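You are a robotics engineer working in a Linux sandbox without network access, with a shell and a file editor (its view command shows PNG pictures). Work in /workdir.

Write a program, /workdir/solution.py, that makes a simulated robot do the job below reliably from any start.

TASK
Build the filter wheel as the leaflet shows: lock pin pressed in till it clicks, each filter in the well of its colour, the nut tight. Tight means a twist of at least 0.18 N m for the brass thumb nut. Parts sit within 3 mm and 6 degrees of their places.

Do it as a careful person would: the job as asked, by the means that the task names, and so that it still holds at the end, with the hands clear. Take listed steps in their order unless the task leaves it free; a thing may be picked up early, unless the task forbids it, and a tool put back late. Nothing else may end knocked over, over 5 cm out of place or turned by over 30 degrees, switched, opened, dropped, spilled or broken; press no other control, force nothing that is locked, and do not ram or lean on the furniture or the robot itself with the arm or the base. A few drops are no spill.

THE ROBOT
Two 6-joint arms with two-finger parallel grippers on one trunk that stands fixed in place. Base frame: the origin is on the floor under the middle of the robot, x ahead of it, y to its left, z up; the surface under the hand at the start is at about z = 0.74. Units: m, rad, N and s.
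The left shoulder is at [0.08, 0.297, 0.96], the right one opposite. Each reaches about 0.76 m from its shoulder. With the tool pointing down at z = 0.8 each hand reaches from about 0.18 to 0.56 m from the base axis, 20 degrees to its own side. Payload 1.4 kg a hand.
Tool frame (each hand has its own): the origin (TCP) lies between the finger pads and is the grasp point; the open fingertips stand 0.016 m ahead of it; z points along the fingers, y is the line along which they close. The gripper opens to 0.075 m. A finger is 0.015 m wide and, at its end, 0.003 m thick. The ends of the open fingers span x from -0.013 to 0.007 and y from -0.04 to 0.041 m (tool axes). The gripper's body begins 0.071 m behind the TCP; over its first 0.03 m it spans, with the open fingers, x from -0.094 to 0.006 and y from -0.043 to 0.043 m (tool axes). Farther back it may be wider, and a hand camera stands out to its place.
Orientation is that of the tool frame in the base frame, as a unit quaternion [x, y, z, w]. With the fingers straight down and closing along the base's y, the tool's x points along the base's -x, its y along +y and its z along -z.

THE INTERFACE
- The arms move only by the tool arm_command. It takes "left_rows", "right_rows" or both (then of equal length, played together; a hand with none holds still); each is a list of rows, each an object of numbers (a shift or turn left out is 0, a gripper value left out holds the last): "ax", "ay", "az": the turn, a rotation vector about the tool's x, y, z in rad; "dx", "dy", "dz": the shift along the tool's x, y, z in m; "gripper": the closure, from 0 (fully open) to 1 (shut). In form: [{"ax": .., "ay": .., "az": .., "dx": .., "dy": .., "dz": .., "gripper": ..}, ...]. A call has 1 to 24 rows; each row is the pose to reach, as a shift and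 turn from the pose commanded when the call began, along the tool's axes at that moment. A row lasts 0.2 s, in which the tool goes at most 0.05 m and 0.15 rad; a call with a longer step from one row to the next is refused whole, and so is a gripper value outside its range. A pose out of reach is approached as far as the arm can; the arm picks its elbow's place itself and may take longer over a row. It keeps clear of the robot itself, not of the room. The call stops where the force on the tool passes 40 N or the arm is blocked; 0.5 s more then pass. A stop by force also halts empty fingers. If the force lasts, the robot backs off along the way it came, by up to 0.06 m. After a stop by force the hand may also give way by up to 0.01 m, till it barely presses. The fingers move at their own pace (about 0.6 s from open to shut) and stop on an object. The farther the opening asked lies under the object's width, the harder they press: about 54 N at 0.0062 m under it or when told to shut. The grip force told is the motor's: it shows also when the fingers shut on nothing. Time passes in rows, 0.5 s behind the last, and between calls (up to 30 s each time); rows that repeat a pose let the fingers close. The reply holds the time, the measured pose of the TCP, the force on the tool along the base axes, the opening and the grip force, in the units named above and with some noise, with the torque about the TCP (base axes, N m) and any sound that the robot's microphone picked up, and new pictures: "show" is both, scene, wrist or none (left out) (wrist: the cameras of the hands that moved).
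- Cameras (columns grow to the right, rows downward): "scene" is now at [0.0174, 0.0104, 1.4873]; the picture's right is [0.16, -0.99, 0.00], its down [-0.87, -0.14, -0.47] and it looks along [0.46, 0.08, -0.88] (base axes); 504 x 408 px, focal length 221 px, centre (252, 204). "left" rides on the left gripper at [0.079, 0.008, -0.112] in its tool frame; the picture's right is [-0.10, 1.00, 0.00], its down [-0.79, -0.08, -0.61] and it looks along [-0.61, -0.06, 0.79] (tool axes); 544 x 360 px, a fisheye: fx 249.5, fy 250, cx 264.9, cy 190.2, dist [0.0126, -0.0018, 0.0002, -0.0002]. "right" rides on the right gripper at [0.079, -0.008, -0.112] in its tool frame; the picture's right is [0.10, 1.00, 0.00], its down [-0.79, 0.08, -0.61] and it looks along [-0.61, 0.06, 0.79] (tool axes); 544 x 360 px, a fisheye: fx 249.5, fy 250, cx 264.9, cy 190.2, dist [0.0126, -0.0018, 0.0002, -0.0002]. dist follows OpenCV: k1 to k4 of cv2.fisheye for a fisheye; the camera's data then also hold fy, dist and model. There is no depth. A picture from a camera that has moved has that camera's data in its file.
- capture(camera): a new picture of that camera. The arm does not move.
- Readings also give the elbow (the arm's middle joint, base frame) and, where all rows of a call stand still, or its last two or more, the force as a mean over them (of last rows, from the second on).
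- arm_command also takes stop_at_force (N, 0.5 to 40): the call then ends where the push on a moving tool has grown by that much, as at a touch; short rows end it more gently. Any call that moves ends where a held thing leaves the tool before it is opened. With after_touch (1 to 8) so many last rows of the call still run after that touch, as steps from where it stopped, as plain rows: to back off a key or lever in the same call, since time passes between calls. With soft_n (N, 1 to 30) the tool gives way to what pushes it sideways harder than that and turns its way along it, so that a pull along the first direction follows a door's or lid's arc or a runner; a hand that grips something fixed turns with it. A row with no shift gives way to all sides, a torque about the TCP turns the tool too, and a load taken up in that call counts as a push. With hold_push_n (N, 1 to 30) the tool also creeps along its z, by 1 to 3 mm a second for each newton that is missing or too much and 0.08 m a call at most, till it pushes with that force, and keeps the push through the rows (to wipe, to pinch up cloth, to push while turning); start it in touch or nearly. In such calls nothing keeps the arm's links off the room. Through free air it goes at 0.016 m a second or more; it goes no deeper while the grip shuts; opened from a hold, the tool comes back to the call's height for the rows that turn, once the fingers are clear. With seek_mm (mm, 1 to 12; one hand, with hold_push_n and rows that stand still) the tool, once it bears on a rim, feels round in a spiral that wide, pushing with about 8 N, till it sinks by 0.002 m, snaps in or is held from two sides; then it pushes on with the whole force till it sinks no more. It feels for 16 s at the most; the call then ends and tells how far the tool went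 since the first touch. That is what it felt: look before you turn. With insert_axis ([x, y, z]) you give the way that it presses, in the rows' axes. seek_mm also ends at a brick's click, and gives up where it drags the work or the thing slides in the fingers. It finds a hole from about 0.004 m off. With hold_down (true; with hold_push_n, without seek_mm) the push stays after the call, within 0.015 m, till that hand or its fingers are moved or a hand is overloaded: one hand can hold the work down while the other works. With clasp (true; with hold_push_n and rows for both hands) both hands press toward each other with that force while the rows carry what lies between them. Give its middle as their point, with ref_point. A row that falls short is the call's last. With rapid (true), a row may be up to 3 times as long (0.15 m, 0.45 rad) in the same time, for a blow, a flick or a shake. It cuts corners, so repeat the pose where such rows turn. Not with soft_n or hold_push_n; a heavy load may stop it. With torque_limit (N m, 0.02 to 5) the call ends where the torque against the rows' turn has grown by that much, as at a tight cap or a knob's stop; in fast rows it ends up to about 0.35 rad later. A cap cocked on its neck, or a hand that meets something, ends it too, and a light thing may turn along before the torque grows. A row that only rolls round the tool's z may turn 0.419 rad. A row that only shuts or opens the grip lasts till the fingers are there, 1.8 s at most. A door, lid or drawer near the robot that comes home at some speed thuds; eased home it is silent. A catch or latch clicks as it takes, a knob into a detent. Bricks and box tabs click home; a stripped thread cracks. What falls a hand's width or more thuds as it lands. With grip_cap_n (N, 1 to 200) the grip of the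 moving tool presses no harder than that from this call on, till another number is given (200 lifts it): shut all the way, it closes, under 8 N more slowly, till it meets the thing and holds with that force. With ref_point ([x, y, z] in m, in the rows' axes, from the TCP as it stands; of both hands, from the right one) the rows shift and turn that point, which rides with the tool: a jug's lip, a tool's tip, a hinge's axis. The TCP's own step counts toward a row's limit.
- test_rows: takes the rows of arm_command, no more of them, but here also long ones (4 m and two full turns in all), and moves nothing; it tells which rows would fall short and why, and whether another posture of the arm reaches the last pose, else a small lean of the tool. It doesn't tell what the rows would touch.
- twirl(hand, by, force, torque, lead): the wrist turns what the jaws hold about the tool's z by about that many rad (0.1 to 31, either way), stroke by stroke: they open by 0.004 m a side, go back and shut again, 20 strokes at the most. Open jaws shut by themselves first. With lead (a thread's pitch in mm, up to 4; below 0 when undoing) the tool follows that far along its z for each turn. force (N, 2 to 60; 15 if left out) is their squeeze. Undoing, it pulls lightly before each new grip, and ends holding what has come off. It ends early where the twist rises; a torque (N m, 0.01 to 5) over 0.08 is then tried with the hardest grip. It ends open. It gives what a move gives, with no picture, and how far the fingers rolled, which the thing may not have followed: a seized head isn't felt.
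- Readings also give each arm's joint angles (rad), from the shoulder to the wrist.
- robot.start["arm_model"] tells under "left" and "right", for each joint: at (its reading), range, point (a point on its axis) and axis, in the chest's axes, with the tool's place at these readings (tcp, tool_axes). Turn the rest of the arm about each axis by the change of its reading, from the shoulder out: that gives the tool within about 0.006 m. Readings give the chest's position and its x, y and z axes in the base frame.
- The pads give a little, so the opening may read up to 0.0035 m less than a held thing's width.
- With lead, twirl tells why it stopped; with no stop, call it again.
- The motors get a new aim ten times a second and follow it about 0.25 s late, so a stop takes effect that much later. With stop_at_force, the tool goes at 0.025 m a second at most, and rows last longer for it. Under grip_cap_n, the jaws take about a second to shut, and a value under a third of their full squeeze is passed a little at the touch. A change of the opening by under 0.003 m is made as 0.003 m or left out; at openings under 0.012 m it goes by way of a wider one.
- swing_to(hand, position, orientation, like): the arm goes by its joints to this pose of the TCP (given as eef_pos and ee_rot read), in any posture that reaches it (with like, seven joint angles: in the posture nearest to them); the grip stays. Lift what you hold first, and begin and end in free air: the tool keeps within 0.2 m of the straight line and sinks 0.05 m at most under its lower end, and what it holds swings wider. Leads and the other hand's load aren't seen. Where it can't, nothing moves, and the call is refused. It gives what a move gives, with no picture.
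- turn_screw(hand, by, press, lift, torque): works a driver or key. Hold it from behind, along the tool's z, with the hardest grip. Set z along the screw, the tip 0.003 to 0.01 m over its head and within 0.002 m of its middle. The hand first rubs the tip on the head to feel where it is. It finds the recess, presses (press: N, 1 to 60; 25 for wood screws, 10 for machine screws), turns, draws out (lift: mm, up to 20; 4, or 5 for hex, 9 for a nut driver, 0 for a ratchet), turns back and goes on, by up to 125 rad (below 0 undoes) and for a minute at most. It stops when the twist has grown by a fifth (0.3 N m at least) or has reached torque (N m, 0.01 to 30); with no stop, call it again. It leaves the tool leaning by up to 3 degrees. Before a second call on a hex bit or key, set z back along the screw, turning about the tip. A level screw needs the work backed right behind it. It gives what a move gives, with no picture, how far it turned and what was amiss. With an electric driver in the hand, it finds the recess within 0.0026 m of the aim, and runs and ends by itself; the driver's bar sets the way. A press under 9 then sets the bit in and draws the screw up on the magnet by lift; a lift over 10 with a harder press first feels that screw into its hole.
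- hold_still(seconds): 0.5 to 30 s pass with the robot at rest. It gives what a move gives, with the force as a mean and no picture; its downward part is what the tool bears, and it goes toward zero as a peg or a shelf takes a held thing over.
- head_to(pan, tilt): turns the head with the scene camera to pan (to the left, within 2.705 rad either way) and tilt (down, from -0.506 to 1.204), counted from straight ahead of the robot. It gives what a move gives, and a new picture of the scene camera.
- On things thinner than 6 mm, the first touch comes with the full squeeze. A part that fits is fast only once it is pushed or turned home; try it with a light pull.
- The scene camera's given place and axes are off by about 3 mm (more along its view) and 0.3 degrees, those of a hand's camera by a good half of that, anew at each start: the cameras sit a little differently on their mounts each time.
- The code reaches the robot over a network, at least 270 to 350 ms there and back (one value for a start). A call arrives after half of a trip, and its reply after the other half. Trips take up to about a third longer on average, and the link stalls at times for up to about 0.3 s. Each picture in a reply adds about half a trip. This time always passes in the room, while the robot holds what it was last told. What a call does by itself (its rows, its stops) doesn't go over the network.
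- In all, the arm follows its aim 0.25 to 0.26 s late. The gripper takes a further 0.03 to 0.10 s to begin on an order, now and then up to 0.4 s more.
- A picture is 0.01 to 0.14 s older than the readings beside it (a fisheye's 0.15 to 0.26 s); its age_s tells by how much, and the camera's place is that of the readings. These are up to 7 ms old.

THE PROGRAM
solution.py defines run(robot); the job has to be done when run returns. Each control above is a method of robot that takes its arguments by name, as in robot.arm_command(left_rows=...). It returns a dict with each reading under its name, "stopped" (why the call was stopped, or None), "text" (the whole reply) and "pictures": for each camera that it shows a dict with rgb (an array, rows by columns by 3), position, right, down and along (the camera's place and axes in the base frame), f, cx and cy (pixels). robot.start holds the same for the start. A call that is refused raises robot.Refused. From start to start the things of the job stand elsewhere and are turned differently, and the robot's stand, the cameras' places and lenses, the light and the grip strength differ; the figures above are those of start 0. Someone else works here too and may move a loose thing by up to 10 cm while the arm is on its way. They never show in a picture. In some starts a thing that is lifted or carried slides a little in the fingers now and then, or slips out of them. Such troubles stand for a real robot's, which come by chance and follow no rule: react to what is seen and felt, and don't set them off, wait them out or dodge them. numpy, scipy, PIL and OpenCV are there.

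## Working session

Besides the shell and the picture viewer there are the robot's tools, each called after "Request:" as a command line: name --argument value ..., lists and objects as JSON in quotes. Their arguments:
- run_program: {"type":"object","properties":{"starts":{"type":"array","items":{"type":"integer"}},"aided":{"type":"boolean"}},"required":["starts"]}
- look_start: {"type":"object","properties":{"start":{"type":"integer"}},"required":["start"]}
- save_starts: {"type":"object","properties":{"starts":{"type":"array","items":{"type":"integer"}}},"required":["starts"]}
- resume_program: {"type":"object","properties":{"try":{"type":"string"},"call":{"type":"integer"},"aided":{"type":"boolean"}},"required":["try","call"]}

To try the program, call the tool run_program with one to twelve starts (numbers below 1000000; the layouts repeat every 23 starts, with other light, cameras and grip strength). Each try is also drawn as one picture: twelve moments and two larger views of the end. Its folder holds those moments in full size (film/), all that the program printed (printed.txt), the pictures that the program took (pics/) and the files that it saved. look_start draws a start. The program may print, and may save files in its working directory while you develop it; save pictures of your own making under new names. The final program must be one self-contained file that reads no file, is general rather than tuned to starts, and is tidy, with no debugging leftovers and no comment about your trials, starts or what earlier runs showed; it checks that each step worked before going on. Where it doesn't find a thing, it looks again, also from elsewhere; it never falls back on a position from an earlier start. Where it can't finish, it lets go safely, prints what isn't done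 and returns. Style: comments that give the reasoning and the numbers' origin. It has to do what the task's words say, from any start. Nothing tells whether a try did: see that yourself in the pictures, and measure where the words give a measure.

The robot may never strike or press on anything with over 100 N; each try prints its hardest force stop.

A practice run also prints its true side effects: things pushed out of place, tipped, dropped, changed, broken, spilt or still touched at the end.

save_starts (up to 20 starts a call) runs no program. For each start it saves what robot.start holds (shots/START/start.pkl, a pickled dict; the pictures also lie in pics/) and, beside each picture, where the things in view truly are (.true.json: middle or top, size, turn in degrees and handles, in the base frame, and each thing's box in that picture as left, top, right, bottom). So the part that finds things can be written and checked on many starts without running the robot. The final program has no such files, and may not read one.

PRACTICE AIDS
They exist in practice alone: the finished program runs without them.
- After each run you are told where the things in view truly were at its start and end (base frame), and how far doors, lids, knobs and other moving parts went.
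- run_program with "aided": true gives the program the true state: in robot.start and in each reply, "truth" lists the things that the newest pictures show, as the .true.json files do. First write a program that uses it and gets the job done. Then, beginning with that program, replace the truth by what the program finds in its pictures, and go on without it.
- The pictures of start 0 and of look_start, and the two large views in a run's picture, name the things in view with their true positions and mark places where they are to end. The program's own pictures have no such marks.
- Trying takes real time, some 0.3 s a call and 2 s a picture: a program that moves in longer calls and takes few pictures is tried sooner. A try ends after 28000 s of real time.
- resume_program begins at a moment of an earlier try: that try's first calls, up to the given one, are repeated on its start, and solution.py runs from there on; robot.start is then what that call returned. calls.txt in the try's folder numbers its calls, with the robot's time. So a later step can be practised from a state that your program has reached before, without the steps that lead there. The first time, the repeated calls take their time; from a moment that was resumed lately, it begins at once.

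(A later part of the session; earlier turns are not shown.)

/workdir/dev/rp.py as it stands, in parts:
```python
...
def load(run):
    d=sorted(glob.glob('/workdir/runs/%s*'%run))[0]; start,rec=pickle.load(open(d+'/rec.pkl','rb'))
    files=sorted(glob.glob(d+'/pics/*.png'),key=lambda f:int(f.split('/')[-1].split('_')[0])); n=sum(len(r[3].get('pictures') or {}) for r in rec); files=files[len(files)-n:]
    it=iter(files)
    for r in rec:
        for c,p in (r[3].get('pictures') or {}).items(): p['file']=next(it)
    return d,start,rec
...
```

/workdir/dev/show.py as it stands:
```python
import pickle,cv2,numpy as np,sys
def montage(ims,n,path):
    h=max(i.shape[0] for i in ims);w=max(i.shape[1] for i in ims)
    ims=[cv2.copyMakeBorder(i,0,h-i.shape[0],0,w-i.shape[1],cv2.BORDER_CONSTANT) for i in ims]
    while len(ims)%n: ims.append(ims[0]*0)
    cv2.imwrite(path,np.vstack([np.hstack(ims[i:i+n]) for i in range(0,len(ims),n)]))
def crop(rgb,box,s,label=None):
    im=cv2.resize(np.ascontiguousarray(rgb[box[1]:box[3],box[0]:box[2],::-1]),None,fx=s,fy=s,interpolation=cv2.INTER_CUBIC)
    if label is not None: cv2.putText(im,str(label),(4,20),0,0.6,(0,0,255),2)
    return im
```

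```bash
cd /workdir; cat dev/dj.py dev/rp.py dev/stub.py; cat L; cat tmp/nt3.py; cat tmp/ed.py
```

```text
"""Dev harness: runs the Job with logging against the truth."""
from dv import *
import core,traceback,os
class Rec(Log):
    def __getattr__(s,name):
        fn=Log.__getattr__(s,name)
        def call(**kw):
            r=fn(**kw)
            s.rec.append((s.n,name,kw,{k:({c:{a:b for a,b in p.items() if a!='rgb'} for c,p in v.items()} if k=='pictures' and v else v) for k,v in r.items()}))
            return r
        return call
R=None
def err(part):
    t=R.now.get(part.name)
    return '-' if t is None else '%s'%((centre(part)-t['c'])*1e3).round(1)
def rel(job,part):
    T=R.T; n=part.name
    if n not in R.now or 'lamp' not in T: return '-'
    return '%s t%d'%((rot(-T['lamp']['yaw']*DEG*EZ)@(T[n]['c']-T['lamp']['c']*[1,1,0]-TABLE*EZ-MID[n]*MM*EZ)*1e3-SEATS[n][0]*1e3).round(1),T[n]['tilt'])
def tilt(part): return np.arccos(np.clip(part.pose()[1][2,2],-1,1))/DEG
def lean(arm): z=arm.hand.pose()[1]; return np.arcsin(z[:,2]@np.cross(z[:,1],EZ))/DEG
class DJob(Job):
    def tell(s,tag,part): R.say('  %s #%d bel %s t%.0f true %s agr %.2f lamp %.2f'%(tag,R.n,(s.offset(part)*1e3).round(1),tilt(part),rel(s,part),s.arm.seen.get(part.name,-1),s.arm.seen.get('lamp',-1)))
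    def advance(s,part):
        if not (part.known and s.lamp.known and s.placed(part)) or part.name in('pin','nut'):
            s.save(); R.say('STEP',part.name,'#%d'%R.n,'err',((centre(part)-R.T[part.name]['c'])*1e3).round(0) if part.known and part.name in R.T else part.known)
        return Job.advance(s,part)
    def confirm(s,part):
        if s.arm.seen.get(part.name,1)<.7: R.say('  confirm #%d'%R.n,part.name,'%.2f'%s.arm.seen.get(part.name,-1),err(part))
        Job.confirm(s,part)
    def grip(s,part,leg):
        R.say(' grip',leg.arm.side,'merit %.1f'%leg.merit,'tilt %.0f>%.0f'%(leg.start.tilt/DEG,leg.end.tilt/DEG),'to',leg.end.middle); Job.grip(s,part,leg)
        R.say('  held #%d lean %.0f open %.1f agr %.2f err %s tilt %.0f true %s'%(R.n,lean(s.arm),s.arm.hand.opening*1e3,s.arm.seen.get(part.name,-1),err(part),tilt(part),R.T.get(part.name,{}).get('tilt')))
    def lower(s,*a,**k):
        if s.arm.held: s.tell('above',s.arm.held)
        Job.lower(s,*a,**k)
        if s.arm.held: s.tell('lower',s.arm.held)
    def seated(s,part): ok=Job.seated(s,part); s.tell('seated %s %s %.2f'%(part.name,ok,s.world.shows(s.arm.view,part)),part); return ok
    def locate(s,part): R.say(' LOCATE',part.name,R.T.get(part.name)); Job.locate(s,part); R.say(' located',err(part),'tilt %.0f'%tilt(part),R.T.get(part.name))
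    def inspect(s,part,find): R.say('  inspect #%d %.2f'%(R.n,find.score),find.place*1e3,'tilt %.0f'%(find.tilt/DEG)); return Job.inspect(s,part,find)
    def slide(s,part,way): R.say(' SLIDE',way[0].side,way[2],R.T.get(part.name)); Job.slide(s,part,way); R.say('  slid',err(part),R.T.get(part.name))
    def recover(s,t): R.say('RECOVER #%d'%R.n,t); s.save(t); Job.recover(s,t)
    def align_turret(s):
        n=R.n; Job.align_turret(s); R.say(' aligned #%d-%d true'%(n,R.n),R.T['turret']['yaw']-R.T['lamp']['yaw'] if 'turret' in R.T else '')
    def release(s):
        a=s.arm
        if a.held.name=='nut': R.say('  nut #%d twist %.2f z %.1f true %s'%(R.n,a.reply[a.side+'_ft_torque'][2],a.held.pose()[0][2]*1e3-740,R.T.get('nut',{}).get('z')))
        return Job.release(s)
    def push(s,f): ok=Job.push(s,f); s.tell('push %d %s'%(f,ok),s.arm.held); return ok
    def save(s,t=None):
        s.pending=None if t is None else (str(t),t.part.name if isinstance(t,Lost) else None)
        s.hook(None); pickle.dump((s,R.T),open('ck%d.pkl'%R.n,'wb')); s.hook(R)
    def hook(s,r):
        s.robot=r
        for a in s.arms: a.robot=r
    def resume(s):
        if s.pending: s.recover(Lost(s.parts[s.pending[1]]) if s.pending[1] else Trouble(s.pending[0]))
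        for stage in STAGES:
            if not s.done>=set(stage): s.complete([s.parts[n] for n in stage])
        s.use(None)
def go(robot,ck=None,body=None):
    global R
    import shutil; shutil.copy(core.__file__,"core_used.py"); R=Rec(robot); t0=time.time(); core.print=lambda *a: R.say('>>',*a); res='ok'
    if ck:
        job,T=pickle.load(open(ck,'rb')); R.T={**T,**R.T}; R.now={}; R.n=int(ck.split('ck')[-1][:-4]); job.hook(R)
    else: R.now={}; job=DJob(R)
    try:
        if body: body(job,R)
        elif ck: job.resume()
        else: job.build()
    except Trouble as e: res='TROUBLE %s'%e; job.give_up()
    except Exception: res='EXC'; R.say(traceback.format_exc())
    R.head_to(pan=.15,tilt=1.0)
    pickle.dump((robot.start,R.rec),open('rec.pkl','wb'))
    R.say('END',res,'done',len(job.done),'calls',R.n,'real %.0f'%(time.time()-t0),'|',*['%s %s'%(n[:3],rel(job,job.parts[n])) for n in SEATS if n in R.now])
    print(res,len(job.done))
"""Offline replay: python dev/rp.py RUN CK first last [-o calls...]; overlays go to tmp/a.png"""
import sys,glob,os; sys.path.insert(0,'/workdir/dev')
import dj
from dj import *
class Stop(BaseException): pass
def load(run):
    d=sorted(glob.glob('/workdir/runs/%s*'%run))[0]; start,rec=pickle.load(open(d+'/rec.pkl','rb'))
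    files=sorted(glob.glob(d+'/pics/*.png'),key=lambda f:int(f.split('/')[-1].split('_')[0])); n=sum(len(r[3].get('pictures') or {}) for r in rec); files=files[len(files)-n:]
    it=iter(files)
    for r in rec:
        for c,p in (r[3].get('pictures') or {}).items(): p['file']=next(it)
    return d,start,rec
def rgb(p): return cv2.imread(p['file'])[...,::-1].copy()
class Fake:
    Refused=Exception
    def __init__(s,start,rec,n,last): s.start=start; s.rec={r[0]:r for r in rec}; s.n=n; s.last=last
    def __getattr__(s,name):
        def call(**kw):
            s.n+=1
            if s.n>s.last or s.n not in s.rec: raise Stop
            n,nm,k,r=s.rec[s.n]
            if nm!=name or {a:len(b) for a,b in k.items() if a.endswith('rows')}.keys()!={a:0 for a in kw if a.endswith('rows')}.keys() or k.get('show')!=kw.get('show'): print('diverged at',n); raise Stop
            r=dict(r)
            if r.get('pictures'): r['pictures']={c:{**p,'rgb':rgb(p)} for c,p in r['pictures'].items()}
            return r
        return call
def replay(run,ck,last,hook=None):
    d,start,rec=load(run); os.makedirs('/workdir/tmp/rp',exist_ok=True); os.chdir('/workdir/tmp/rp'); open('log.txt','w')
    R=dj.R=Rec(Fake(start,rec,ck,last)); R.now={}; core.print=lambda *a: R.say('>>',*a)
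    if ck:
        job,T=pickle.load(open(d+'/ck%d.pkl'%ck,'rb')); R.T=T; R.n=ck; job.hook(R)
        for n,b in job.parts.items(): b.solids=SHAPES[n]
    else: job=DJob(R)
    take=Arm.take
    def t(a,reply):
        take(a,reply)
        if hook and reply.get('pictures'): hook(job,a,R,reply['pictures'][a.side])
    Arm.take=t
    try: job.resume() if ck else job.build()
    except Stop: pass
    finally: Arm.take=take
    return job,R
if __name__=='__main__':
    a=sys.argv[1:]; o={'-c':'0,0,544,360','-s':'1','-n':'3'}
    for k in list(o):
        if k in a: i=a.index(k); o[k]=a[i+1]; del a[i:i+2]
    run,ck,*want=a; want=list(map(int,want)); ims=[]; s=int(o['-s']); x0,y0,x1,y1=[s*int(v) for v in o['-c'].split(',')]
    def hook(job,arm,R,p):
        if R.n in want:
            im=overlay(job.world,arm.view,p['rgb'],s)[y0:y1,x0:x1].copy(); cv2.putText(im,str(R.n),(4,20),0,.6,(0,0,255),2); ims.append(im)
            print(R.n,{k[:3]:'%.2f %s'%(v,dj.err(job.parts[k])) for k,v in arm.seen.items() if np.linalg.norm(job.parts[k].pose()[0]-arm.hand.pose()[0])<.15})
    replay(run,int(ck),max(want),hook); montage(ims,int(o['-n']),'/workdir/tmp/a.png')
import sys; sys.path.insert(0,'/workdir/dev')
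from dj import *
def run(robot): go(robot)
#!/bin/bash
# prints a run's log without plain calls; -a keeps them; -s short
f=$(ls -d /workdir/runs/$1* | head -1)/log.txt
if [ "$2" = -a ]; then cut -c1-220 $f
elif [ "$2" = -s ]; then grep -E '^(>>|END|Traceback|\w*Error| LOCATE| located| SLIDE)|seated \w+ False' $f | cut -c1-${3:-150}; grep -E '^  #[0-9]+ .*(STOP|heard|out of reach)' $f | sed -E 's/ F \[[^]]*\] open [0-9.]+ [0-9.]+//' | cut -c1-${3:-150}
else grep -v -E '^  #[0-9]+ ' $f | cut -c1-200; grep -E '^  #[0-9]+ .*(STOP|heard|out of reach)' $f | cut -c1-200; fi
import sys,pickle,glob,numpy as np
from scipy.spatial.transform import Rotation
for run in sys.argv[1:]:
    st,rec=pickle.load(open('/workdir/runs/%s/rec.pkl'%run,'rb'))
    idx=[i for i,r in enumerate(rec) if 'torque_limit' in r[2]]
    side='left' if 'left_rows' in rec[idx[-1]][2] else 'right'
    def st(i):
        r=rec[i][3]; t=[x for x in r.get('truth') or [] if 'nut' in x['name']]; R=Rotation.from_quat(r[side+'_ee_rot']).as_matrix()
        return (t[0]['yaw'] if t else np.nan),np.degrees(np.arctan2(R[1,1],R[0,1])),r[side+'_ft_torque'][2],r[side+'_opening']*1e3,t[0]['foot_top_z'][0] if t else 0
    print(run,'before',[st(i)[0] for i in range(idx[0]-14,idx[0])])
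    print(' '.join('%.0f/%.0f:%.2f'%((st(i-1)[0]-st(i)[0]+20)%360-20,(st(i-1)[1]-st(i)[1]+20)%360-20,st(i)[2]) for i in idx))
def sub(f,a,b):
    f='/workdir/src/'+f.replace('.py','')+'.py'; s=open(f).read(); assert s.count(a)==1,(f,s.count(a),a); open(f,'w').write(s.replace(a,b))
def cut(f,a,b,new):
    """replace from the start of a up to (not including) b"""
    f='/workdir/src/'+f.replace('.py','')+'.py'; s=open(f).read(); assert s.count(a)==1,(f,s.count(a),a); i=s.index(a); j=s.index(b,i+1) if b else len(s); open(f,'w').write(s[:i]+new+s[j:])
```

```bash
cd /workdir; cmp dev/core.py runs/035_start4/core_used.py; ./L 035_start4 -a | tail -42; python tmp/nt3.py 035_start4 035_start11 035_start15 035_start0; cat dev/dv.py | head -80
```

```text
  #477  left=15 torque_limit=0.2 t 1635.2 F [-0.9, -1.5, -1.5] open 0.0291 57.8  stops so far: 1, the hardest at 40 N
  nut #477 twist 0.10 z 98.1 true [0.837, 0.852]
  #478  left=4 t 1637.0 F [4.2, -1.6, -0.5] open 0.0291 58.2  stops so far: 1, the hardest at 40 N
  #479  left=4 t 1638.9 F [-0.2, 0.0, 0.0] open 0.0381 0.0  stops so far: 1, the hardest at 40 N
  #480  left=23 t 1644.4 F [-3.9, 3.0, 0.0] open 0.0381 0.0  stops so far: 1, the hardest at 40 N
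  #481  left=15 t 1648.2 F [-1.0, 0.4, -0.7] open 0.0381 0.0  stops so far: 1, the hardest at 40 N
  #482  left=13 t 1652.4 F [-2.0, 0.9, -0.1] open 0.0381 0.0  stops so far: 1, the hardest at 40 N
  #483  left=4 t 1654.3 F [0.2, 0.2, -0.4] open 0.0269 57.8  stops so far: 1, the hardest at 40 N
  #484  left=24 torque_limit=0.2 t 1659.9 F [-3.0, 0.7, 1.7] open 0.0269 57.9  stops so far: 1, the hardest at 40 N
  #485  left=15 torque_limit=0.2 t 1663.8 F [-1.9, 0.9, -1.4] open 0.0269 58.1  stops so far: 1, the hardest at 40 N
  nut #485 twist 0.04 z 97.6 true [0.837, 0.852]
  #486  left=4 t 1665.4 F [1.8, -1.6, 1.4] open 0.0269 57.8  stops so far: 1, the hardest at 40 N
  #487  left=4 t 1667.3 F [0.6, 1.0, 0.3] open 0.0379 0.1  stops so far: 1, the hardest at 40 N
  #488  left=23 t 1672.8 F [-1.0, 1.3, 0.0] open 0.0379 0.0  stops so far: 1, the hardest at 40 N
  #489  left=15 t 1676.7 F [-0.6, -0.2, -0.1] open 0.0379 0.1  stops so far: 1, the hardest at 40 N
  #490  left=13 t 1680.8 F [-3.5, 2.7, -0.4] open 0.0379 0.0  stops so far: 1, the hardest at 40 N
  #491  left=4 t 1682.6 F [-0.1, -0.1, -0.7] open 0.0263 58.1  stops so far: 1, the hardest at 40 N
  #492  left=24 torque_limit=0.2 t 1688.3 F [-0.4, 0.1, 1.2] open 0.0263 57.7  stops so far: 1, the hardest at 40 N
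  #493  left=15 torque_limit=0.2 t 1692.2 F [-2.4, 0.6, -0.6] open 0.0263 57.7  stops so far: 1, the hardest at 40 N
  nut #493 twist 0.04 z 97.8 true [0.837, 0.852]
  #494  left=4 t 1693.8 F [2.9, 0.8, 2.3] open 0.0263 58.2  stops so far: 1, the hardest at 40 N
  #495  left=4 t 1695.7 F [1.4, 0.7, 0.7] open 0.0383 0.0  stops so far: 1, the hardest at 40 N
  #496  left=23 t 1701.3 F [-4.4, 4.4, -0.8] open 0.0383 0.1  stops so far: 1, the hardest at 40 N
  #497  left=15 t 1705.2 F [0.7, -0.1, -0.1] open 0.0383 0.0  stops so far: 1, the hardest at 40 N
  #498  left=13 t 1709.4 F [-1.4, 1.4, 0.3] open 0.0383 0.0  stops so far: 1, the hardest at 40 N
  #499  left=4 t 1711.2 F [2.1, -1.9, 1.3] open 0.0268 58.0  stops so far: 1, the hardest at 40 N
  #500  left=24 torque_limit=0.2 t 1715.8 F [0.1, 0.7, -0.5] open 0.0266 57.9 STOP stopped in row 15 (left hand): the torque grew by the amount asked; the commanded pose is now the measured one stops so far: 1, the harde
  #501  left=5 t 1717.7 F [-4.8, -0.2, 0.8] open 0.0266 58.4  stops so far: 1, the hardest at 40 N
  nut #501 twist 0.69 z 97.0 true [0.837, 0.852]
  #502  left=4 t 1719.4 F [-1.0, 1.7, -0.4] open 0.0266 58.7  stops so far: 1, the hardest at 40 N
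  #503  left=4 t 1721.2 F [-1.5, 0.6, 0.1] open 0.0376 0.0  stops so far: 1, the hardest at 40 N
  #504  left=8 t 1723.7 F [0.2, 0.3, -0.7] open 0.0376 0.1  stops so far: 1, the hardest at 40 N
  #505  left=4 t 1726.2 F [-0.3, -0.1, 0.0] open 0.0376 0.0  stops so far: 1, the hardest at 40 N
  #506 swing_to t 1727.3 F [1.3, -0.5, 0.0] open 0.0376 0.1  stops so far: 1, the hardest at 40 N
  #507  left=14 t 1731.0 F [-2.8, 0.9, -0.1] open 0.0746 0.0  stops so far: 1, the hardest at 40 N
  #508  left=6 t 1733.2 F [-0.6, -0.1, 0.1] open 0.0746 0.1  stops so far: 1, the hardest at 40 N
  seated keeper True 0.52 #508 bel [0.4 0.1 0.2] t2 true [ 1.  1. -0.] t0 agr 0.80 lamp 0.86
  seated washer True 0.50 #508 bel [ 0.1 -0.  -0.4] t0 true [ 1.  1. -0.] t0 agr 0.87 lamp 0.86
  seated nut True 0.72 #508 bel [-0.1 -0.3 -6. ] t0 true [ 0. -0. -6.] t0 agr 0.75 lamp 0.86
  #509  left=24 t 1739.8 F [-0.5, -0.4, 0.7] open 0.0746 0.0  stops so far: 1, the hardest at 40 N
  #510 head_to pan=0.15 tilt=1.0 t 1741.1 F [0.7, -0.7, -0.7] open 0.0383 0.0  stops so far: 1, the hardest at 40 N
END ok done 13 calls 510 real 4028 | tur [1.  0.2 0. ] t0 pin [ 0.  -0.5 -0.5] t0 pur [ 0.5  1.2 -0.2] t0 blu [ 0.6  0.2 -0.2] t0 gre [ 0.1 -0.  -0.2] t0 yel [ 0.5 -0.2 -0.2] t0 ora [ 0.4 -0.2 -0.2] t0 red [-0.1  1.  -0.
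035_start4 before [-35.0, -35.0, -35.0, -35.0, -35.0, -35.0, -35.0, -35.0, -35.0, -35.0, -35.0, -35.0, -35.0, -35.0]
108/108:0.02 107/107:0.04 107/108:0.09 107/107:0.07 107/108:0.03 108/108:0.08 107/108:0.07 107/108:0.04 108/107:0.05 106/108:0.01 108/108:0.06 106/108:0.02 108/108:0.06 66/67:0.05 41/40:0.03 66/67:0.05 41/41:0.05 67/67:0.06 40/40:0.03 65/67:0.04 41/41:0.06 72/67:0.11 41/40:0.10 66/67:0.08 40/41:0.04 67/67:0.04 38/40:0.04 9/34:0.08
035_start11 before [-14.0, -14.0, 15.0, 16.0, 16.0, 16.0, 16.0, 16.0, 16.0, 16.0, 16.0, 16.0, 16.0, 15.0]
92/92:0.03 93/92:0.05 91/92:0.04 92/92:0.08 91/92:0.06 91/92:0.02 91/92:0.04 91/92:0.06 91/92:0.02 91/92:0.03 91/92:0.05 93/93:0.05 92/93:0.05 92/92:0.06 93/92:0.05 93/92:0.08 66/65:0.08 28/27:0.03 65/65:0.05 28/27:0.05 65/66:0.03 27/27:0.01 63/65:0.08 27/27:0.06 65/66:0.06 27/27:0.01 65/65:0.08 27/27:0.05 63/65:0.08 27/27:0.02 43/65:0.09 12/12:-0.05
035_start15 before [-49.0, -48.0, -48.0, -48.0, -48.0, -48.0, -48.0, -48.0, -48.0, -48.0, -48.0, -48.0, -48.0, -48.0]
102/102:0.04 102/102:0.05 102/102:0.05 102/102:0.07 103/102:0.05 101/102:-0.03 102/102:0.00 102/102:0.01 103/102:0.05 102/102:0.04 101/102:0.03 102/102:0.07 102/102:0.02 102/102:0.08 103/102:0.03 67/68:0.12 33/34:0.05 68/67:0.06 35/35:0.04 68/68:0.05 33/34:-0.03 68/68:0.06 34/34:0.09 69/68:0.04 34/34:0.06 67/68:0.02 33/34:0.04 17/16:-0.02
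035_start0 before [130.0, 130.0, 127.0, 127.0, 127.0, 127.0, 127.0, 127.0, 127.0, 127.0, 127.0, 127.0, 127.0, 127.0]
135/135:0.05 88/87:0.08 135/135:0.05 87/87:0.05 134/135:0.08 87/87:0.06 136/135:0.04 88/87:0.06 133/136:0.07 86/86:0.08 135/136:0.06 87/87:0.05 135/135:0.03 87/87:0.06 69/71:0.05 79/79:0.06 70/72:0.04 71/71:0.03 79/79:0.07 73/72:0.02 71/71:0.06 78/78:0.00 19/19:-0.02
import sys,pickle,time; sys.path.insert(0,'/workdir/dev')
from core import *
from show import montage
np.set_printoptions(linewidth=200,suppress=True,precision=2)
NAMES={'filter viewer lamp':'lamp','filter turret':'turret','brass collar':'collar','opal diffuser':'diffuser','lock pin':'pin','pin holder':'holder','keeper ring':'keeper','thick washer':'washer','brass thumb nut':'nut',**{c+' filter cell':c for c in TINTS}}
def truth(T):
    o={}
    for t in T:
        if t['name'] in NAMES:
            n=NAMES[t['name']]; c=np.array(t['centre'],float)
            if n=='turret': c=c-polar(.01,t['yaw']*DEG)
            if n=='lamp': c=c-polar(.002,t['yaw']*DEG)
            o[n]=dict(c=c,yaw=t['yaw'],tilt=t['tilt'],z=t['foot_top_z'])
    return o
MID=dict(lamp=52,turret=17,collar=7,diffuser=6,pin=17,holder=10,keeper=7,washer=5,nut=7.5,**{c:8 for c in TINTS})
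def centre(b): return b.point(MID[b.name]*MM*EZ)
def overlay(W,view,rgb,s=2,label=None):
    im=cv2.resize(np.ascontiguousarray(rgb[...,::-1]),None,fx=s,fy=s,interpolation=cv2.INTER_CUBIC)
    for b,(o,miss,trust) in getattr(W,'last',{}).items():
        p,R=b.pose()
        for u,m,t in zip(view.project(p+o[0]@R.T),miss,trust):
            c=(255,0,0) if t<.3 else (0,255,0) if abs(m)<.6 else (0,0,255)
            x,y=np.round((u+.5)*s-.5).astype(int); cv2.circle(im,(int(x),int(y)),1 if s>2 else 0,c,-1)
    if label: cv2.putText(im,str(label),(4,20),0,0.6,(0,0,255),2)
    return im
class Log:
    """Wraps the robot: logs every call, keeps the truth and the pictures."""
    def __init__(s,robot):
        s.r=robot; s.f=open('log.txt','a'); s.start=robot.start; s.Refused=robot.Refused; s.T=truth(robot.start.get('truth') or []); s.n=0; s.rec=[]
    def say(s,*a): print(*a,file=s.f,flush=True)
    def __getattr__(s,name):
        fn=getattr(s.r,name)
        def call(**kw):
            r=fn(**kw); s.n+=1
            if isinstance(r,dict):
                s.now=truth(r.get('truth') or []); s.T.update(s.now)
                txt=' | '.join(l for l in r['text'].split('\n') if l.strip() and 'joints allow' not in l and not l.startswith(('left_','right_','chest','head pan','t:','truth','pictures')))
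                o={k:(len(v) if k.endswith('rows') else v) for k,v in kw.items()}
                side='left' if 'left_rows' in kw or kw.get('hand')=='left' else 'right'
                o.pop('show',0); o.pop('insert_axis',0); o.pop('position',0); o.pop('orientation',0); o.pop('like',0); o.pop('hand',0)
                s.say('  #%d'%s.n,name.replace('arm_command',''),*['%s=%s'%(k.replace('_rows',''),v) for k,v in o.items()],'t',r.get('t'),'F',r.get(side+'_ft_force'),'open',r.get(side+'_opening'),r.get(side+'_finger_force'),'STOP %s'%r['stopped'] if r.get('stopped') else '',txt[:600])
            return r
        return call
def lay_truth(W,T):
    for n,b in W.parts.items():
        if n in T: W.lay(b,T[n]["c"]*[1,1,0]-(polar(.007,T[n]["yaw"]*DEG) if n=="pin" else 0),T[n]["yaw"]*DEG,90*DEG*(n=="pin"))
class X:
    """Experiment harness."""
    def __init__(s,robot):
        s.robot=Log(robot); s.say=s.robot.say; s.W=World(robot.start); s.arms=[Arm(s.robot,s.W,k) for k in('left','right')]; s.P=s.W.parts; s.lamp=s.P['lamp']
    def note(s,tag=''):
        a=s.arm; r=a.reply; s.robot.rec.append((tag,a.side,a.aim.copy(),a.hand.q.copy(),r.get(a.side+'_mean force') or r[a.side+'_ft_force'],r[a.side+'_ft_torque'])); pickle.dump(s.robot.rec,open('rec.pkl','wb'))
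    def begin(s):
        for a in s.arms: a.park()
        v=s.W.head_view(s.robot.head_to(pan=.15,tilt=1.0)['pictures']['scene']); s.W.find_table_edge(v); lay_truth(s.W,s.robot.T); s.W.observe(v)
    def err(s,n): return ((centre(s.P[n])-s.robot.T[n]['c'])*1e3).round(1)
    def rel(s,n,seat=np.zeros(3)):
        T=s.robot.T; return (rot(-T['lamp']['yaw']*DEG*EZ)@(T[n]['c']-T['lamp']['c']*[1,1,0]-TABLE*EZ-MID[n]*MM*EZ)*1e3-seat*1e3).round(1),T[n]['tilt'],round(wrap((T[n]['yaw']-T['lamp']['yaw'])*DEG)/DEG),'' if n in s.robot.now else 'old'
    def pick(s,name,seat,how=None):
        part=s.P[name]; w=GRIPS[name][0]*MM; say=s.say
        arm,lean,y0,y1=how or plan(s.arms,part,s.lamp.point(seat)); say('PICK',name,arm.side,lean/DEG,y0/DEG,y1/DEG)
        if getattr(s,'arm',arm) is not arm: s.arm.park()
        s.arm,s.lean,s.y1,s.part,s.seat,s.w=arm,lean,y1,part,seat,w
        def at(up):
            p,R=grip_pose(name,part.pose()[0],y0,lean); return p+up*EZ,R
        arm.travel(*at(.06),opening=w+2*PLAY,look=True); say('seen',{k:round(float(v),2) for k,v in arm.seen.items()},s.err(name))
        arm.move(*at(.025),look=True); say(s.err(name),(arm.hand.pose()[0]-at(.025)[0])*1e3)
        arm.send(arm.easing(*at(0))); say(s.err(name),(arm.hand.pose()[0]-at(0)[0])*1e3)
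        arm.send([arm.aim]*4,opening=0,look=True); say('closed',s.err(name),(arm.hand.pose()[0]-at(0)[0])*1e3)
        part.attach(arm.hand,spreads(.5,.5,.5,.5)); part.loose=spreads(2,2,3,3)
        arm.move(*at(.03),look=True); say('lifted',arm.seen.get(name),s.err(name),s.robot.T[name]['tilt'],part.pose()[1][:2,2]/DEG,'in hand',part.local()[0]*1e3)
    def to(s,up,side=np.zeros(3)):
        p,R=s.part.local(); R1=attitude(s.y1,s.lean); R1=rot(np.cross(R1@R[:,2],EZ))@R1
        return s.lamp.point(s.seat+side)+up*EZ-R1@p,R1
    def off(s): return ((s.part.pose()[0]-s.lamp.point(s.seat))@s.lamp.pose()[1]*1e3).round(1)
    def tell(s,tag): s.note(tag); s.say(tag,'bel',s.off(),'true',*s.rel(s.part.name,s.seat),'agr %.2f'%s.arm.seen.get(s.part.name,-1))
    def seek(s,mm=4,n=10,look=True):
        a=s.arm; r=a.send([a.aim]*1,look=look,seek_mm=mm,hold_push_n=n,insert_axis=(-EZ@a.hand.pose()[1]).tolist()); a.aim=a.hand.q.copy(); return r
    def insert(s,rim,hover=None):
        a=s.arm; a.travel(*s.to(hover or rim+.018),look=True); s.tell('hover')
```

```bash
cd /workdir; cat > tmp/nt4.py <<'E'
import sys,pickle,glob,numpy as np
from scipy.spatial.transform import Rotation
np.set_printoptions(linewidth=200,suppress=True,precision=2)
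run=sys.argv[1]; a,b=int(sys.argv[2]),int(sys.argv[3])
st,rec=pickle.load(open('/workdir/runs/%s/rec.pkl'%run,'rb'))
for n,name,kw,r in rec:
    if a<=n<=b and name=='arm_command':
        side='left' if 'left_rows' in kw else 'right'
        t=[x for x in r.get('truth') or [] if 'nut' in x['name']]; R=Rotation.from_quat(r[side+'_ee_rot']).as_matrix()
        print(n,len(kw[side+'_rows']),'yaw %.1f'%np.degrees(np.arctan2(R[1,1],R[0,1])),'nut',t[0]['yaw'] if t else None,'p',np.array(r[side+'_eef_pos'])*1e3,'F',r[side+'_ft_force'],'T',r[side+'_ft_torque'],'op',r[side+'_opening'],'q',np.array(r[side+'_joint angles']),(r['stopped'] or '')[:20])
E
python tmp/nt4.py 035_start4 491 504; ./L 035_start11 | grep 'nut #' | tail -3;  ./L 035_start15 | grep 'nut #' | tail -2; sed -n 1,216p src/e_plan.py
```

```text
491 4 yaw 129.5 nut 79.0 p [530.4  42.  851.6] F [-0.1, -0.1, -0.7] T [0.08, 0.05, -0.01] op 0.0263 q [0.62 1.02 0.   0.85 1.05 2.21 1.25] 
492 24 yaw 62.3 nut 12.0 p [526.3  47.3 850.1] F [-0.4, 0.1, 1.2] T [0.11, 0.14, 0.04] op 0.0263 q [0.48 0.68 0.   1.52 0.28 1.52 0.03] 
493 15 yaw 22.4 nut -26.0 p [527.7  52.1 852.3] F [-2.4, 0.6, -0.6] T [-0.09, -0.11, 0.04] op 0.0263 q [ 0.38  0.81  0.    1.26  0.61  1.06 -0.65] 
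494 4 yaw 22.2 nut -26.0 p [527.   50.7 852.3] F [2.9, 0.8, 2.3] T [0.13, 0.29, -0.03] op 0.0263 q [ 0.38  0.81  0.    1.26  0.61  1.06 -0.65] 
495 4 yaw 22.4 nut -25.0 p [526.6  50.7 851.1] F [1.4, 0.7, 0.7] T [0.02, 0.05, -0.01] op 0.0383 q [ 0.38  0.81  0.    1.27  0.6   1.06 -0.65] 
496 23 yaw 129.3 nut -25.0 p [531.9  40.8 852.8] F [-4.4, 4.4, -0.8] T [-0.05, -0.05, -0.04] op 0.0383 q [0.62 1.02 0.   0.86 1.04 2.2  1.24] 
497 15 yaw 129.6 nut -25.0 p [532.5  39.4 854.1] F [0.7, -0.1, -0.1] T [0.0, 0.0, -0.02] op 0.0383 q [0.62 1.03 0.   0.83 1.06 2.21 1.25] 
498 13 yaw 129.4 nut -25.0 p [532.3  41.1 854.1] F [-1.4, 1.4, 0.3] T [0.03, 0.02, -0.03] op 0.0383 q [0.62 1.02 0.   0.85 1.04 2.2  1.24] 
499 4 yaw 129.1 nut -26.0 p [531.6  42.9 853.5] F [2.1, -1.9, 1.3] T [0.11, 0.14, 0.0] op 0.0268 q [0.62 1.01 0.   0.86 1.04 2.21 1.24] 
500 24 yaw 95.5 nut -35.0 p [529.2  44.6 851.4] F [0.1, 0.7, -0.5] T [0.14, -0.07, 0.08] op 0.0266 q [0.56 0.74 0.   1.41 0.42 1.93 0.57] stopped in row 15 (l
501 5 yaw 94.2 nut -35.0 p [529.4  44.7 851.2] F [-4.8, -0.2, 0.8] T [0.15, -0.06, 0.69] op 0.0266 q [0.56 0.73 0.   1.42 0.41 1.9  0.55] 
502 4 yaw 94.3 nut -35.0 p [529.4  44.9 851.4] F [-1.0, 1.7, -0.4] T [0.1, -0.09, 0.18] op 0.0266 q [0.56 0.73 0.   1.42 0.41 1.91 0.55] 
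503 4 yaw 94.3 nut -35.0 p [529.5  44.6 851.6] F [-1.5, 0.6, 0.1] T [0.01, -0.04, 0.0] op 0.0376 q [0.56 0.73 0.   1.42 0.41 1.91 0.55] 
504 8 yaw 94.2 nut -35.0 p [529.   44.8 891.2] F [0.2, 0.3, -0.7] T [0.03, 0.0, 0.0] op 0.0376 q [0.56 0.69 0.   1.32 0.56 1.9  0.55] 
  nut #478 twist 0.05 z 95.4 true [0.837, 0.852]
  nut #486 twist 0.02 z 95.5 true [0.837, 0.852]
  nut #499 twist 0.54 z 95.3 true [0.837, 0.852]
  nut #463 twist 0.04 z 96.7 true [0.837, 0.852]
  nut #478 twist 0.41 z 97.0 true [0.837, 0.852]


# ---------------------------------------------------------------- choosing a grip
#
# Every part is round, and the jaws close across its axis. So a part keeps its slant to the
# fingers while it is carried: to tilt it, the hand leans differently at the two ends of the way.

PLAY = 5 * MM       # between each open finger and the part
TIPS = np.array([[6.6, 0, 16.8], [-6.9, 0, 13.8]]) * MM     # the corners of a finger's end
# Over the bare table the gripper's rack allows about -38 degrees, and the camera 50.
LEANS = np.array([-46, -43, -40, -37, -34, -30, -25, -12, 0, 10, 20, 30, 40, 44, 47, 50, 53, 56, 60]) * DEG
YAWS = np.arange(-180, 180, 10) * DEG

# A way for a part to rest: the middle of its gripped length, its tilt for a hand with one of these
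# yaws, how far below that middle the fingers may go, how hard it may have to be pushed there, and
# by how much an open finger may brush a neighbour.
Rest = namedtuple('Rest', 'middle tilt yaws depth push brush', defaults=[0, 0])
Leg = namedtuple('Leg', 'merit arm hold start start_yaw end end_yaw')


def rests(name, middle, axis):
    """The ways to describe a part with this axis: a tilted one can be taken from either end."""
    tilt = np.arccos(np.clip(axis[2], -1, 1))
    if np.sin(tilt) < 0.2:
        ways = [(np.pi * (axis[2] < 0), YAWS)]
    else:
        ways = [(tilt, [heading(-axis)]), (-tilt, [heading(axis)])]
    depth = underside(name, ways[0][0]) - (max(GRIPS[name].clear, 1.5 * MM) if tilt < 1 else 1.5 * MM)
    return [Rest(middle, tilt, yaws, depth) for tilt, yaws in ways]


def hold_for(name, slant, *ends):
    """The part's middle and axis in the tool's axes, where the pads overlap it most."""
    R, grip = attitude(0, slant), GRIPS[name]
    ahead, up = np.meshgrid(np.arange(-25, 25, 0.5), np.arange(-25, 25, 0.5))
    places = np.c_[ahead.ravel(), 0 * up.ravel(), up.ravel()] * MM
    for end in ends:
        vertical = rot(end.tilt * EY) @ EZ
        places = places[places @ vertical + np.min(TIPS @ R.T @ vertical) > -end.depth - 1e-6]
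    touch = np.outer(np.linspace(-0.5, 0.5, 9), (grip.high - grip.low) * EZ)
    x, _, z = np.moveaxis((touch - places[:, None]) @ R / MM, 2, 0)
    inside = np.minimum.reduce([6.6 - x, 15 + 0.217 * x - 0.976 * z, 14.4 + 0.745 * x - 0.667 * z, (z + 20) / 2])
    return -places[np.argmax(np.tanh(inside / 4).sum(1))] @ R, EZ @ R


def tool_pose(hold, middle, axis, yaw):
    """The pose in which a tool with this yaw has its part at this middle, with this axis."""
    def triad(first, across):
        normal = unit(np.cross(first, across))
        return np.array([first, normal, np.cross(first, normal)])

    R = triad(axis, polar(1, yaw + np.pi / 2)).T @ triad(hold[1], EY)
    return middle - R @ hold[0], R


class Planner:
    """Finds the next leg of a part's way to its seat."""

    GOOD = 1.2      # merit of a leg with some room and some reach to spare at both ends

    def __init__(self, arms, part):
        self.arms, self.part, self.world = arms, part, arms[0].world
        width = GRIPS[part.name].width
        self.spheres, self.holds, self.stances = hull(width + 2 * PLAY), {}, {}
        # The spindle is thin enough to pass between those spheres, so it is tested the other way round.
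        self.fingers = hand_shape(width)[:4] + hand_shape(width + 2 * PLAY)[:4]
        heights = np.arange(44, 105, 6) * MM
        self.spindle = np.array([self.world.parts['lamp'].point(height * EZ) for height in heights])
        self.girth = np.where(heights < 88 * MM, 5, 3) * MM

    def merit(self, arm, hold, rest, yaw):
        """How well an arm can stand at the part, push on it and rise from it; 0 if it cannot."""
        chain, spheres = arm.chain, self.spheres
        p, R = tool_pose(hold, rest.middle, axis_of(yaw, rest.tilt), yaw)
        q, margin = arm.hand.joints_for(p, R)
        if margin < 0.02:
            return 0
        margin = min(margin, arm.hand.joints_for(p + 0.04 * EZ, R)[1])
        failures = arm.shunned(p, R)
        room = min(self.world.clearance(p, R, spheres, self.part) + rest.brush * (1 - failures / 2),
                   *(np.min(solid.gap((self.spindle - p) @ R) - self.girth) for solid in self.fingers))
        if rest.push:
            aim = arm.pushing(q, -rest.push * EZ)
            place, axes = chain.forward(aim)[:2]
            margin = min(margin, *(aim - chain.low), *(chain.high - aim))
            room = min(room, *(TRUNK.gap(place + spheres[:, :3] @ axes.T) - spheres[:, 3] + 15 * MM))
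        if margin < 0.02 or room <= 0:
            return 0
        off = abs(wrap(yaw - heading(rest.middle - chain.shoulder)))
        merit = 0.6 * np.sqrt(min(margin / 0.4, 1)) + np.sqrt(min(room / (7 * MM), 1)) - 0.1 * off
        return max(merit, 0.01) * 0.6 ** failures

    def stance(self, arm, hold, rest):
        """(merit, yaw) of the best way to stand at a rest, or None."""
        key = arm.side, *hold[0], *hold[1], *rest.middle, rest.tilt, rest.brush, *rest.yaws
        if key not in self.stances:
            self.stances[key] = max((self.merit(arm, hold, rest, yaw), yaw) for yaw in rest.yaws)
        return self.stances[key] if self.stances[key][0] else None

    def leg(self, starts, ends, upright=0.5):
        """The best way to carry the part in one grip, or None. Each rad of lean costs so much merit."""
        options = []
        for arm, start, end, lean in itertools.product(self.arms, starts, ends, LEANS):
            last = wrap(lean - start.tilt + end.tilt)
            if LEANS[0] - 1e-6 < last < LEANS[-1] + 1e-6:
                key = lean, start.tilt, end.tilt, start.depth, end.depth
                if key not in self.holds:
                    self.holds[key] = hold_for(self.part.name, lean - start.tilt, start, end)
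                hold = self.holds[key]
                here = self.stance(arm, hold, start)
                there = here and self.stance(arm, hold, end)
                if there:
                    merit = here[0] + there[0] - upright * (abs(lean) + abs(last))
                    options.append(Leg(merit, arm, hold, start, here[1], end, there[1]))
        return max(options, key=lambda leg: leg.merit, default=None)

    def sweep(self, rest):
        """For turning a seated part: arm, hold, and the widest range of yaw that a hand can cover."""
        options = []
        for arm, lean in itertools.product(self.arms, np.arange(0, 41, 10) * DEG):
            hold = hold_for(self.part.name, lean, rest)
            yaws = heading(rest.middle - arm.chain.shoulder) + np.arange(-120, 121, 5) * DEG
            for good, run in itertools.groupby(yaws, lambda yaw: self.merit(arm, hold, rest, yaw) > 0.7):
                run = list(run)
                if good and len(run) > 4:
                    options.append((run[-1] - run[0] - 2 * lean, arm, hold, run[0], run[-1]))
        if not options:
            raise Trouble('no hand can turn the ' + self.part.name)
        return max(options, key=lambda option: option[0])[1:]

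    def spots(self, near):
        """Free places on the table, those that both arms reach with ease first."""
        span = max(solid.radius for solid in self.part.solids)
        edge, top = self.world.parts['floor'].pose()[0][0], self.world.table.pose()[0][2]
        grid = np.array([(x, y, top + 5 * MM) for x in np.arange(edge + span + 0.03, 0.6, 0.02)
                         for y in np.arange(-0.3, 0.55, 0.02)])
        room = np.array([self.world.room(point[None], self.part)[0] for point in grid]) - span
        cost = 0.3 * np.linalg.norm(grid - near, axis=1) + grid[:, 0] - 4 * np.minimum(room, 0.045)
        chosen = []
        for point in grid[room > 0.022][np.argsort(cost[room > 0.022])]:
            if all(np.linalg.norm(point - old) > 0.06 for old in chosen):
                chosen.append(point)
                yield point - 5 * MM * EZ

    def route(self, seat, brush=0.0):
        """The first leg toward the seat: right there if it can be, else to a spot on the table
        where the other arm or another grip can take over."""
        name, axis = self.part.name, self.part.pose()[1][:, 2]
        starts = [rest._replace(brush=brush) for rest in rests(name, self.part.point(waist(name)), axis)]
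        direct = self.leg(starts, [seat])
        if direct and direct.merit > self.GOOD:
            return direct
        axes = [] if name == 'pin' else [EZ] if axis[2] > -0.5 else [-EZ]
        if name == 'pin' or axis[2] < 0.5:
            axes += [polar(1, yaw) for yaw in YAWS[::2]]
        options = [(direct.merit + 0.3, direct)] if direct else []
        for spot in itertools.islice(self.spots((starts[0].middle + seat.middle) / 2), 12):
            for way in axes:
                stops = rests(name, spot + underside(name, np.arccos(way[2])) * EZ, way)
                first = self.leg(starts, stops)
                second = first and self.leg(stops, [seat])
                if second:
                    options.append((min(first.merit, second.merit), first))
                elif first:     # no further from there yet, but nearer the robot or more upright
                    gain = way[2] - axis[2] + 4 * (starts[0].middle[0] - spot[0])
                    options += [(gain + 0.1 * first.merit - 10, first)] if gain > 0.3 else []
            if options and max(option[0] for option in options) > self.GOOD + 0.3:
                break
        return max(options, key=lambda option: option[0], default=(0, None))[1]

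    def slide(self, seat):
        """For a part that no hand can grip where it lies: an arm, its tool's axes, and the shift
        by which a shut fingertip can draw the part to where it can be gripped; or None.

        Rolled so that the camera is at its side, a hand reaches 3 cm farther and clears more."""
        name, world, spheres = self.part.name, self.world, hull(0)
        middle, axis = self.part.point(waist(name)), self.part.pose()[1][:, 2]
        top, span = crown(self.part), max(solid.radius for solid in self.part.solids)

        def room(arm, R, shift):
            p = top + shift - R @ lowest(spheres, R)
            if min(arm.hand.joints_for(p + up * EZ, R)[1] for up in (0, 0.04)) < 0.02:
                return -1
            return world.clearance(p, R, spheres, self.part)

        # Beyond about 45 degrees of lean the pad no longer touches, and the finger skids on glass.
        ways = []
        for arm, yaw, lean, roll in itertools.product(self.arms, (-20, 0, 20), range(15, 55, 5), range(-120, 121, 30)):
            R = attitude(heading(top - arm.chain.shoulder) + yaw * DEG, lean * DEG) @ rot(roll * DEG * EZ)
            gap = room(arm, R, 0)
            if gap > -3 * MM:
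                ways.append((min(gap / MM, 5) - 0.3 * lean - 4 * arm.shunned(top, R), arm, R))
        ways = sorted(ways, key=lambda way: -way[0])[:25]
        for length, yaw in itertools.product((0.04, 0.07, 0.1, 0.14) if ways else (), YAWS[::2]):
            line = np.outer(np.linspace(0.2, 1, 5), polar(length, yaw))
            if line[-1, 0] < 0.5 * length and world.room(middle + line, self.part).min() > span + 4 * MM:
                stops = rests(name, middle + line[-1], axis)
                nearest = [next(self.spots(middle), middle)[:2], middle[2]]
                leg = self.leg(stops, [seat]) or self.leg(stops, rests(name, np.hstack(nearest), axis))
                for _, arm, R in ways if leg and leg.merit > self.GOOD else ():
                    if min(room(arm, R, shift) for shift in line) > 2 * MM:
                        return arm, R, line[-1]
        return None


def crown(part):
    """The middle of a resting part's top."""
    tilt = np.arccos(np.clip(part.pose()[1][2, 2], -1, 1))
    return part.point(waist(part.name)) + underside(part.name, np.pi - tilt) * EZ


def lowest(spheres, R):
    """The lowest point of the fingers' ends, in the tool's axes."""
    ends = spheres[spheres[:, 2] > 13 * MM, :3]
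    heights = ends @ R[2]
    return ends[heights < heights.min() + 0.5 * MM].mean(0)
```

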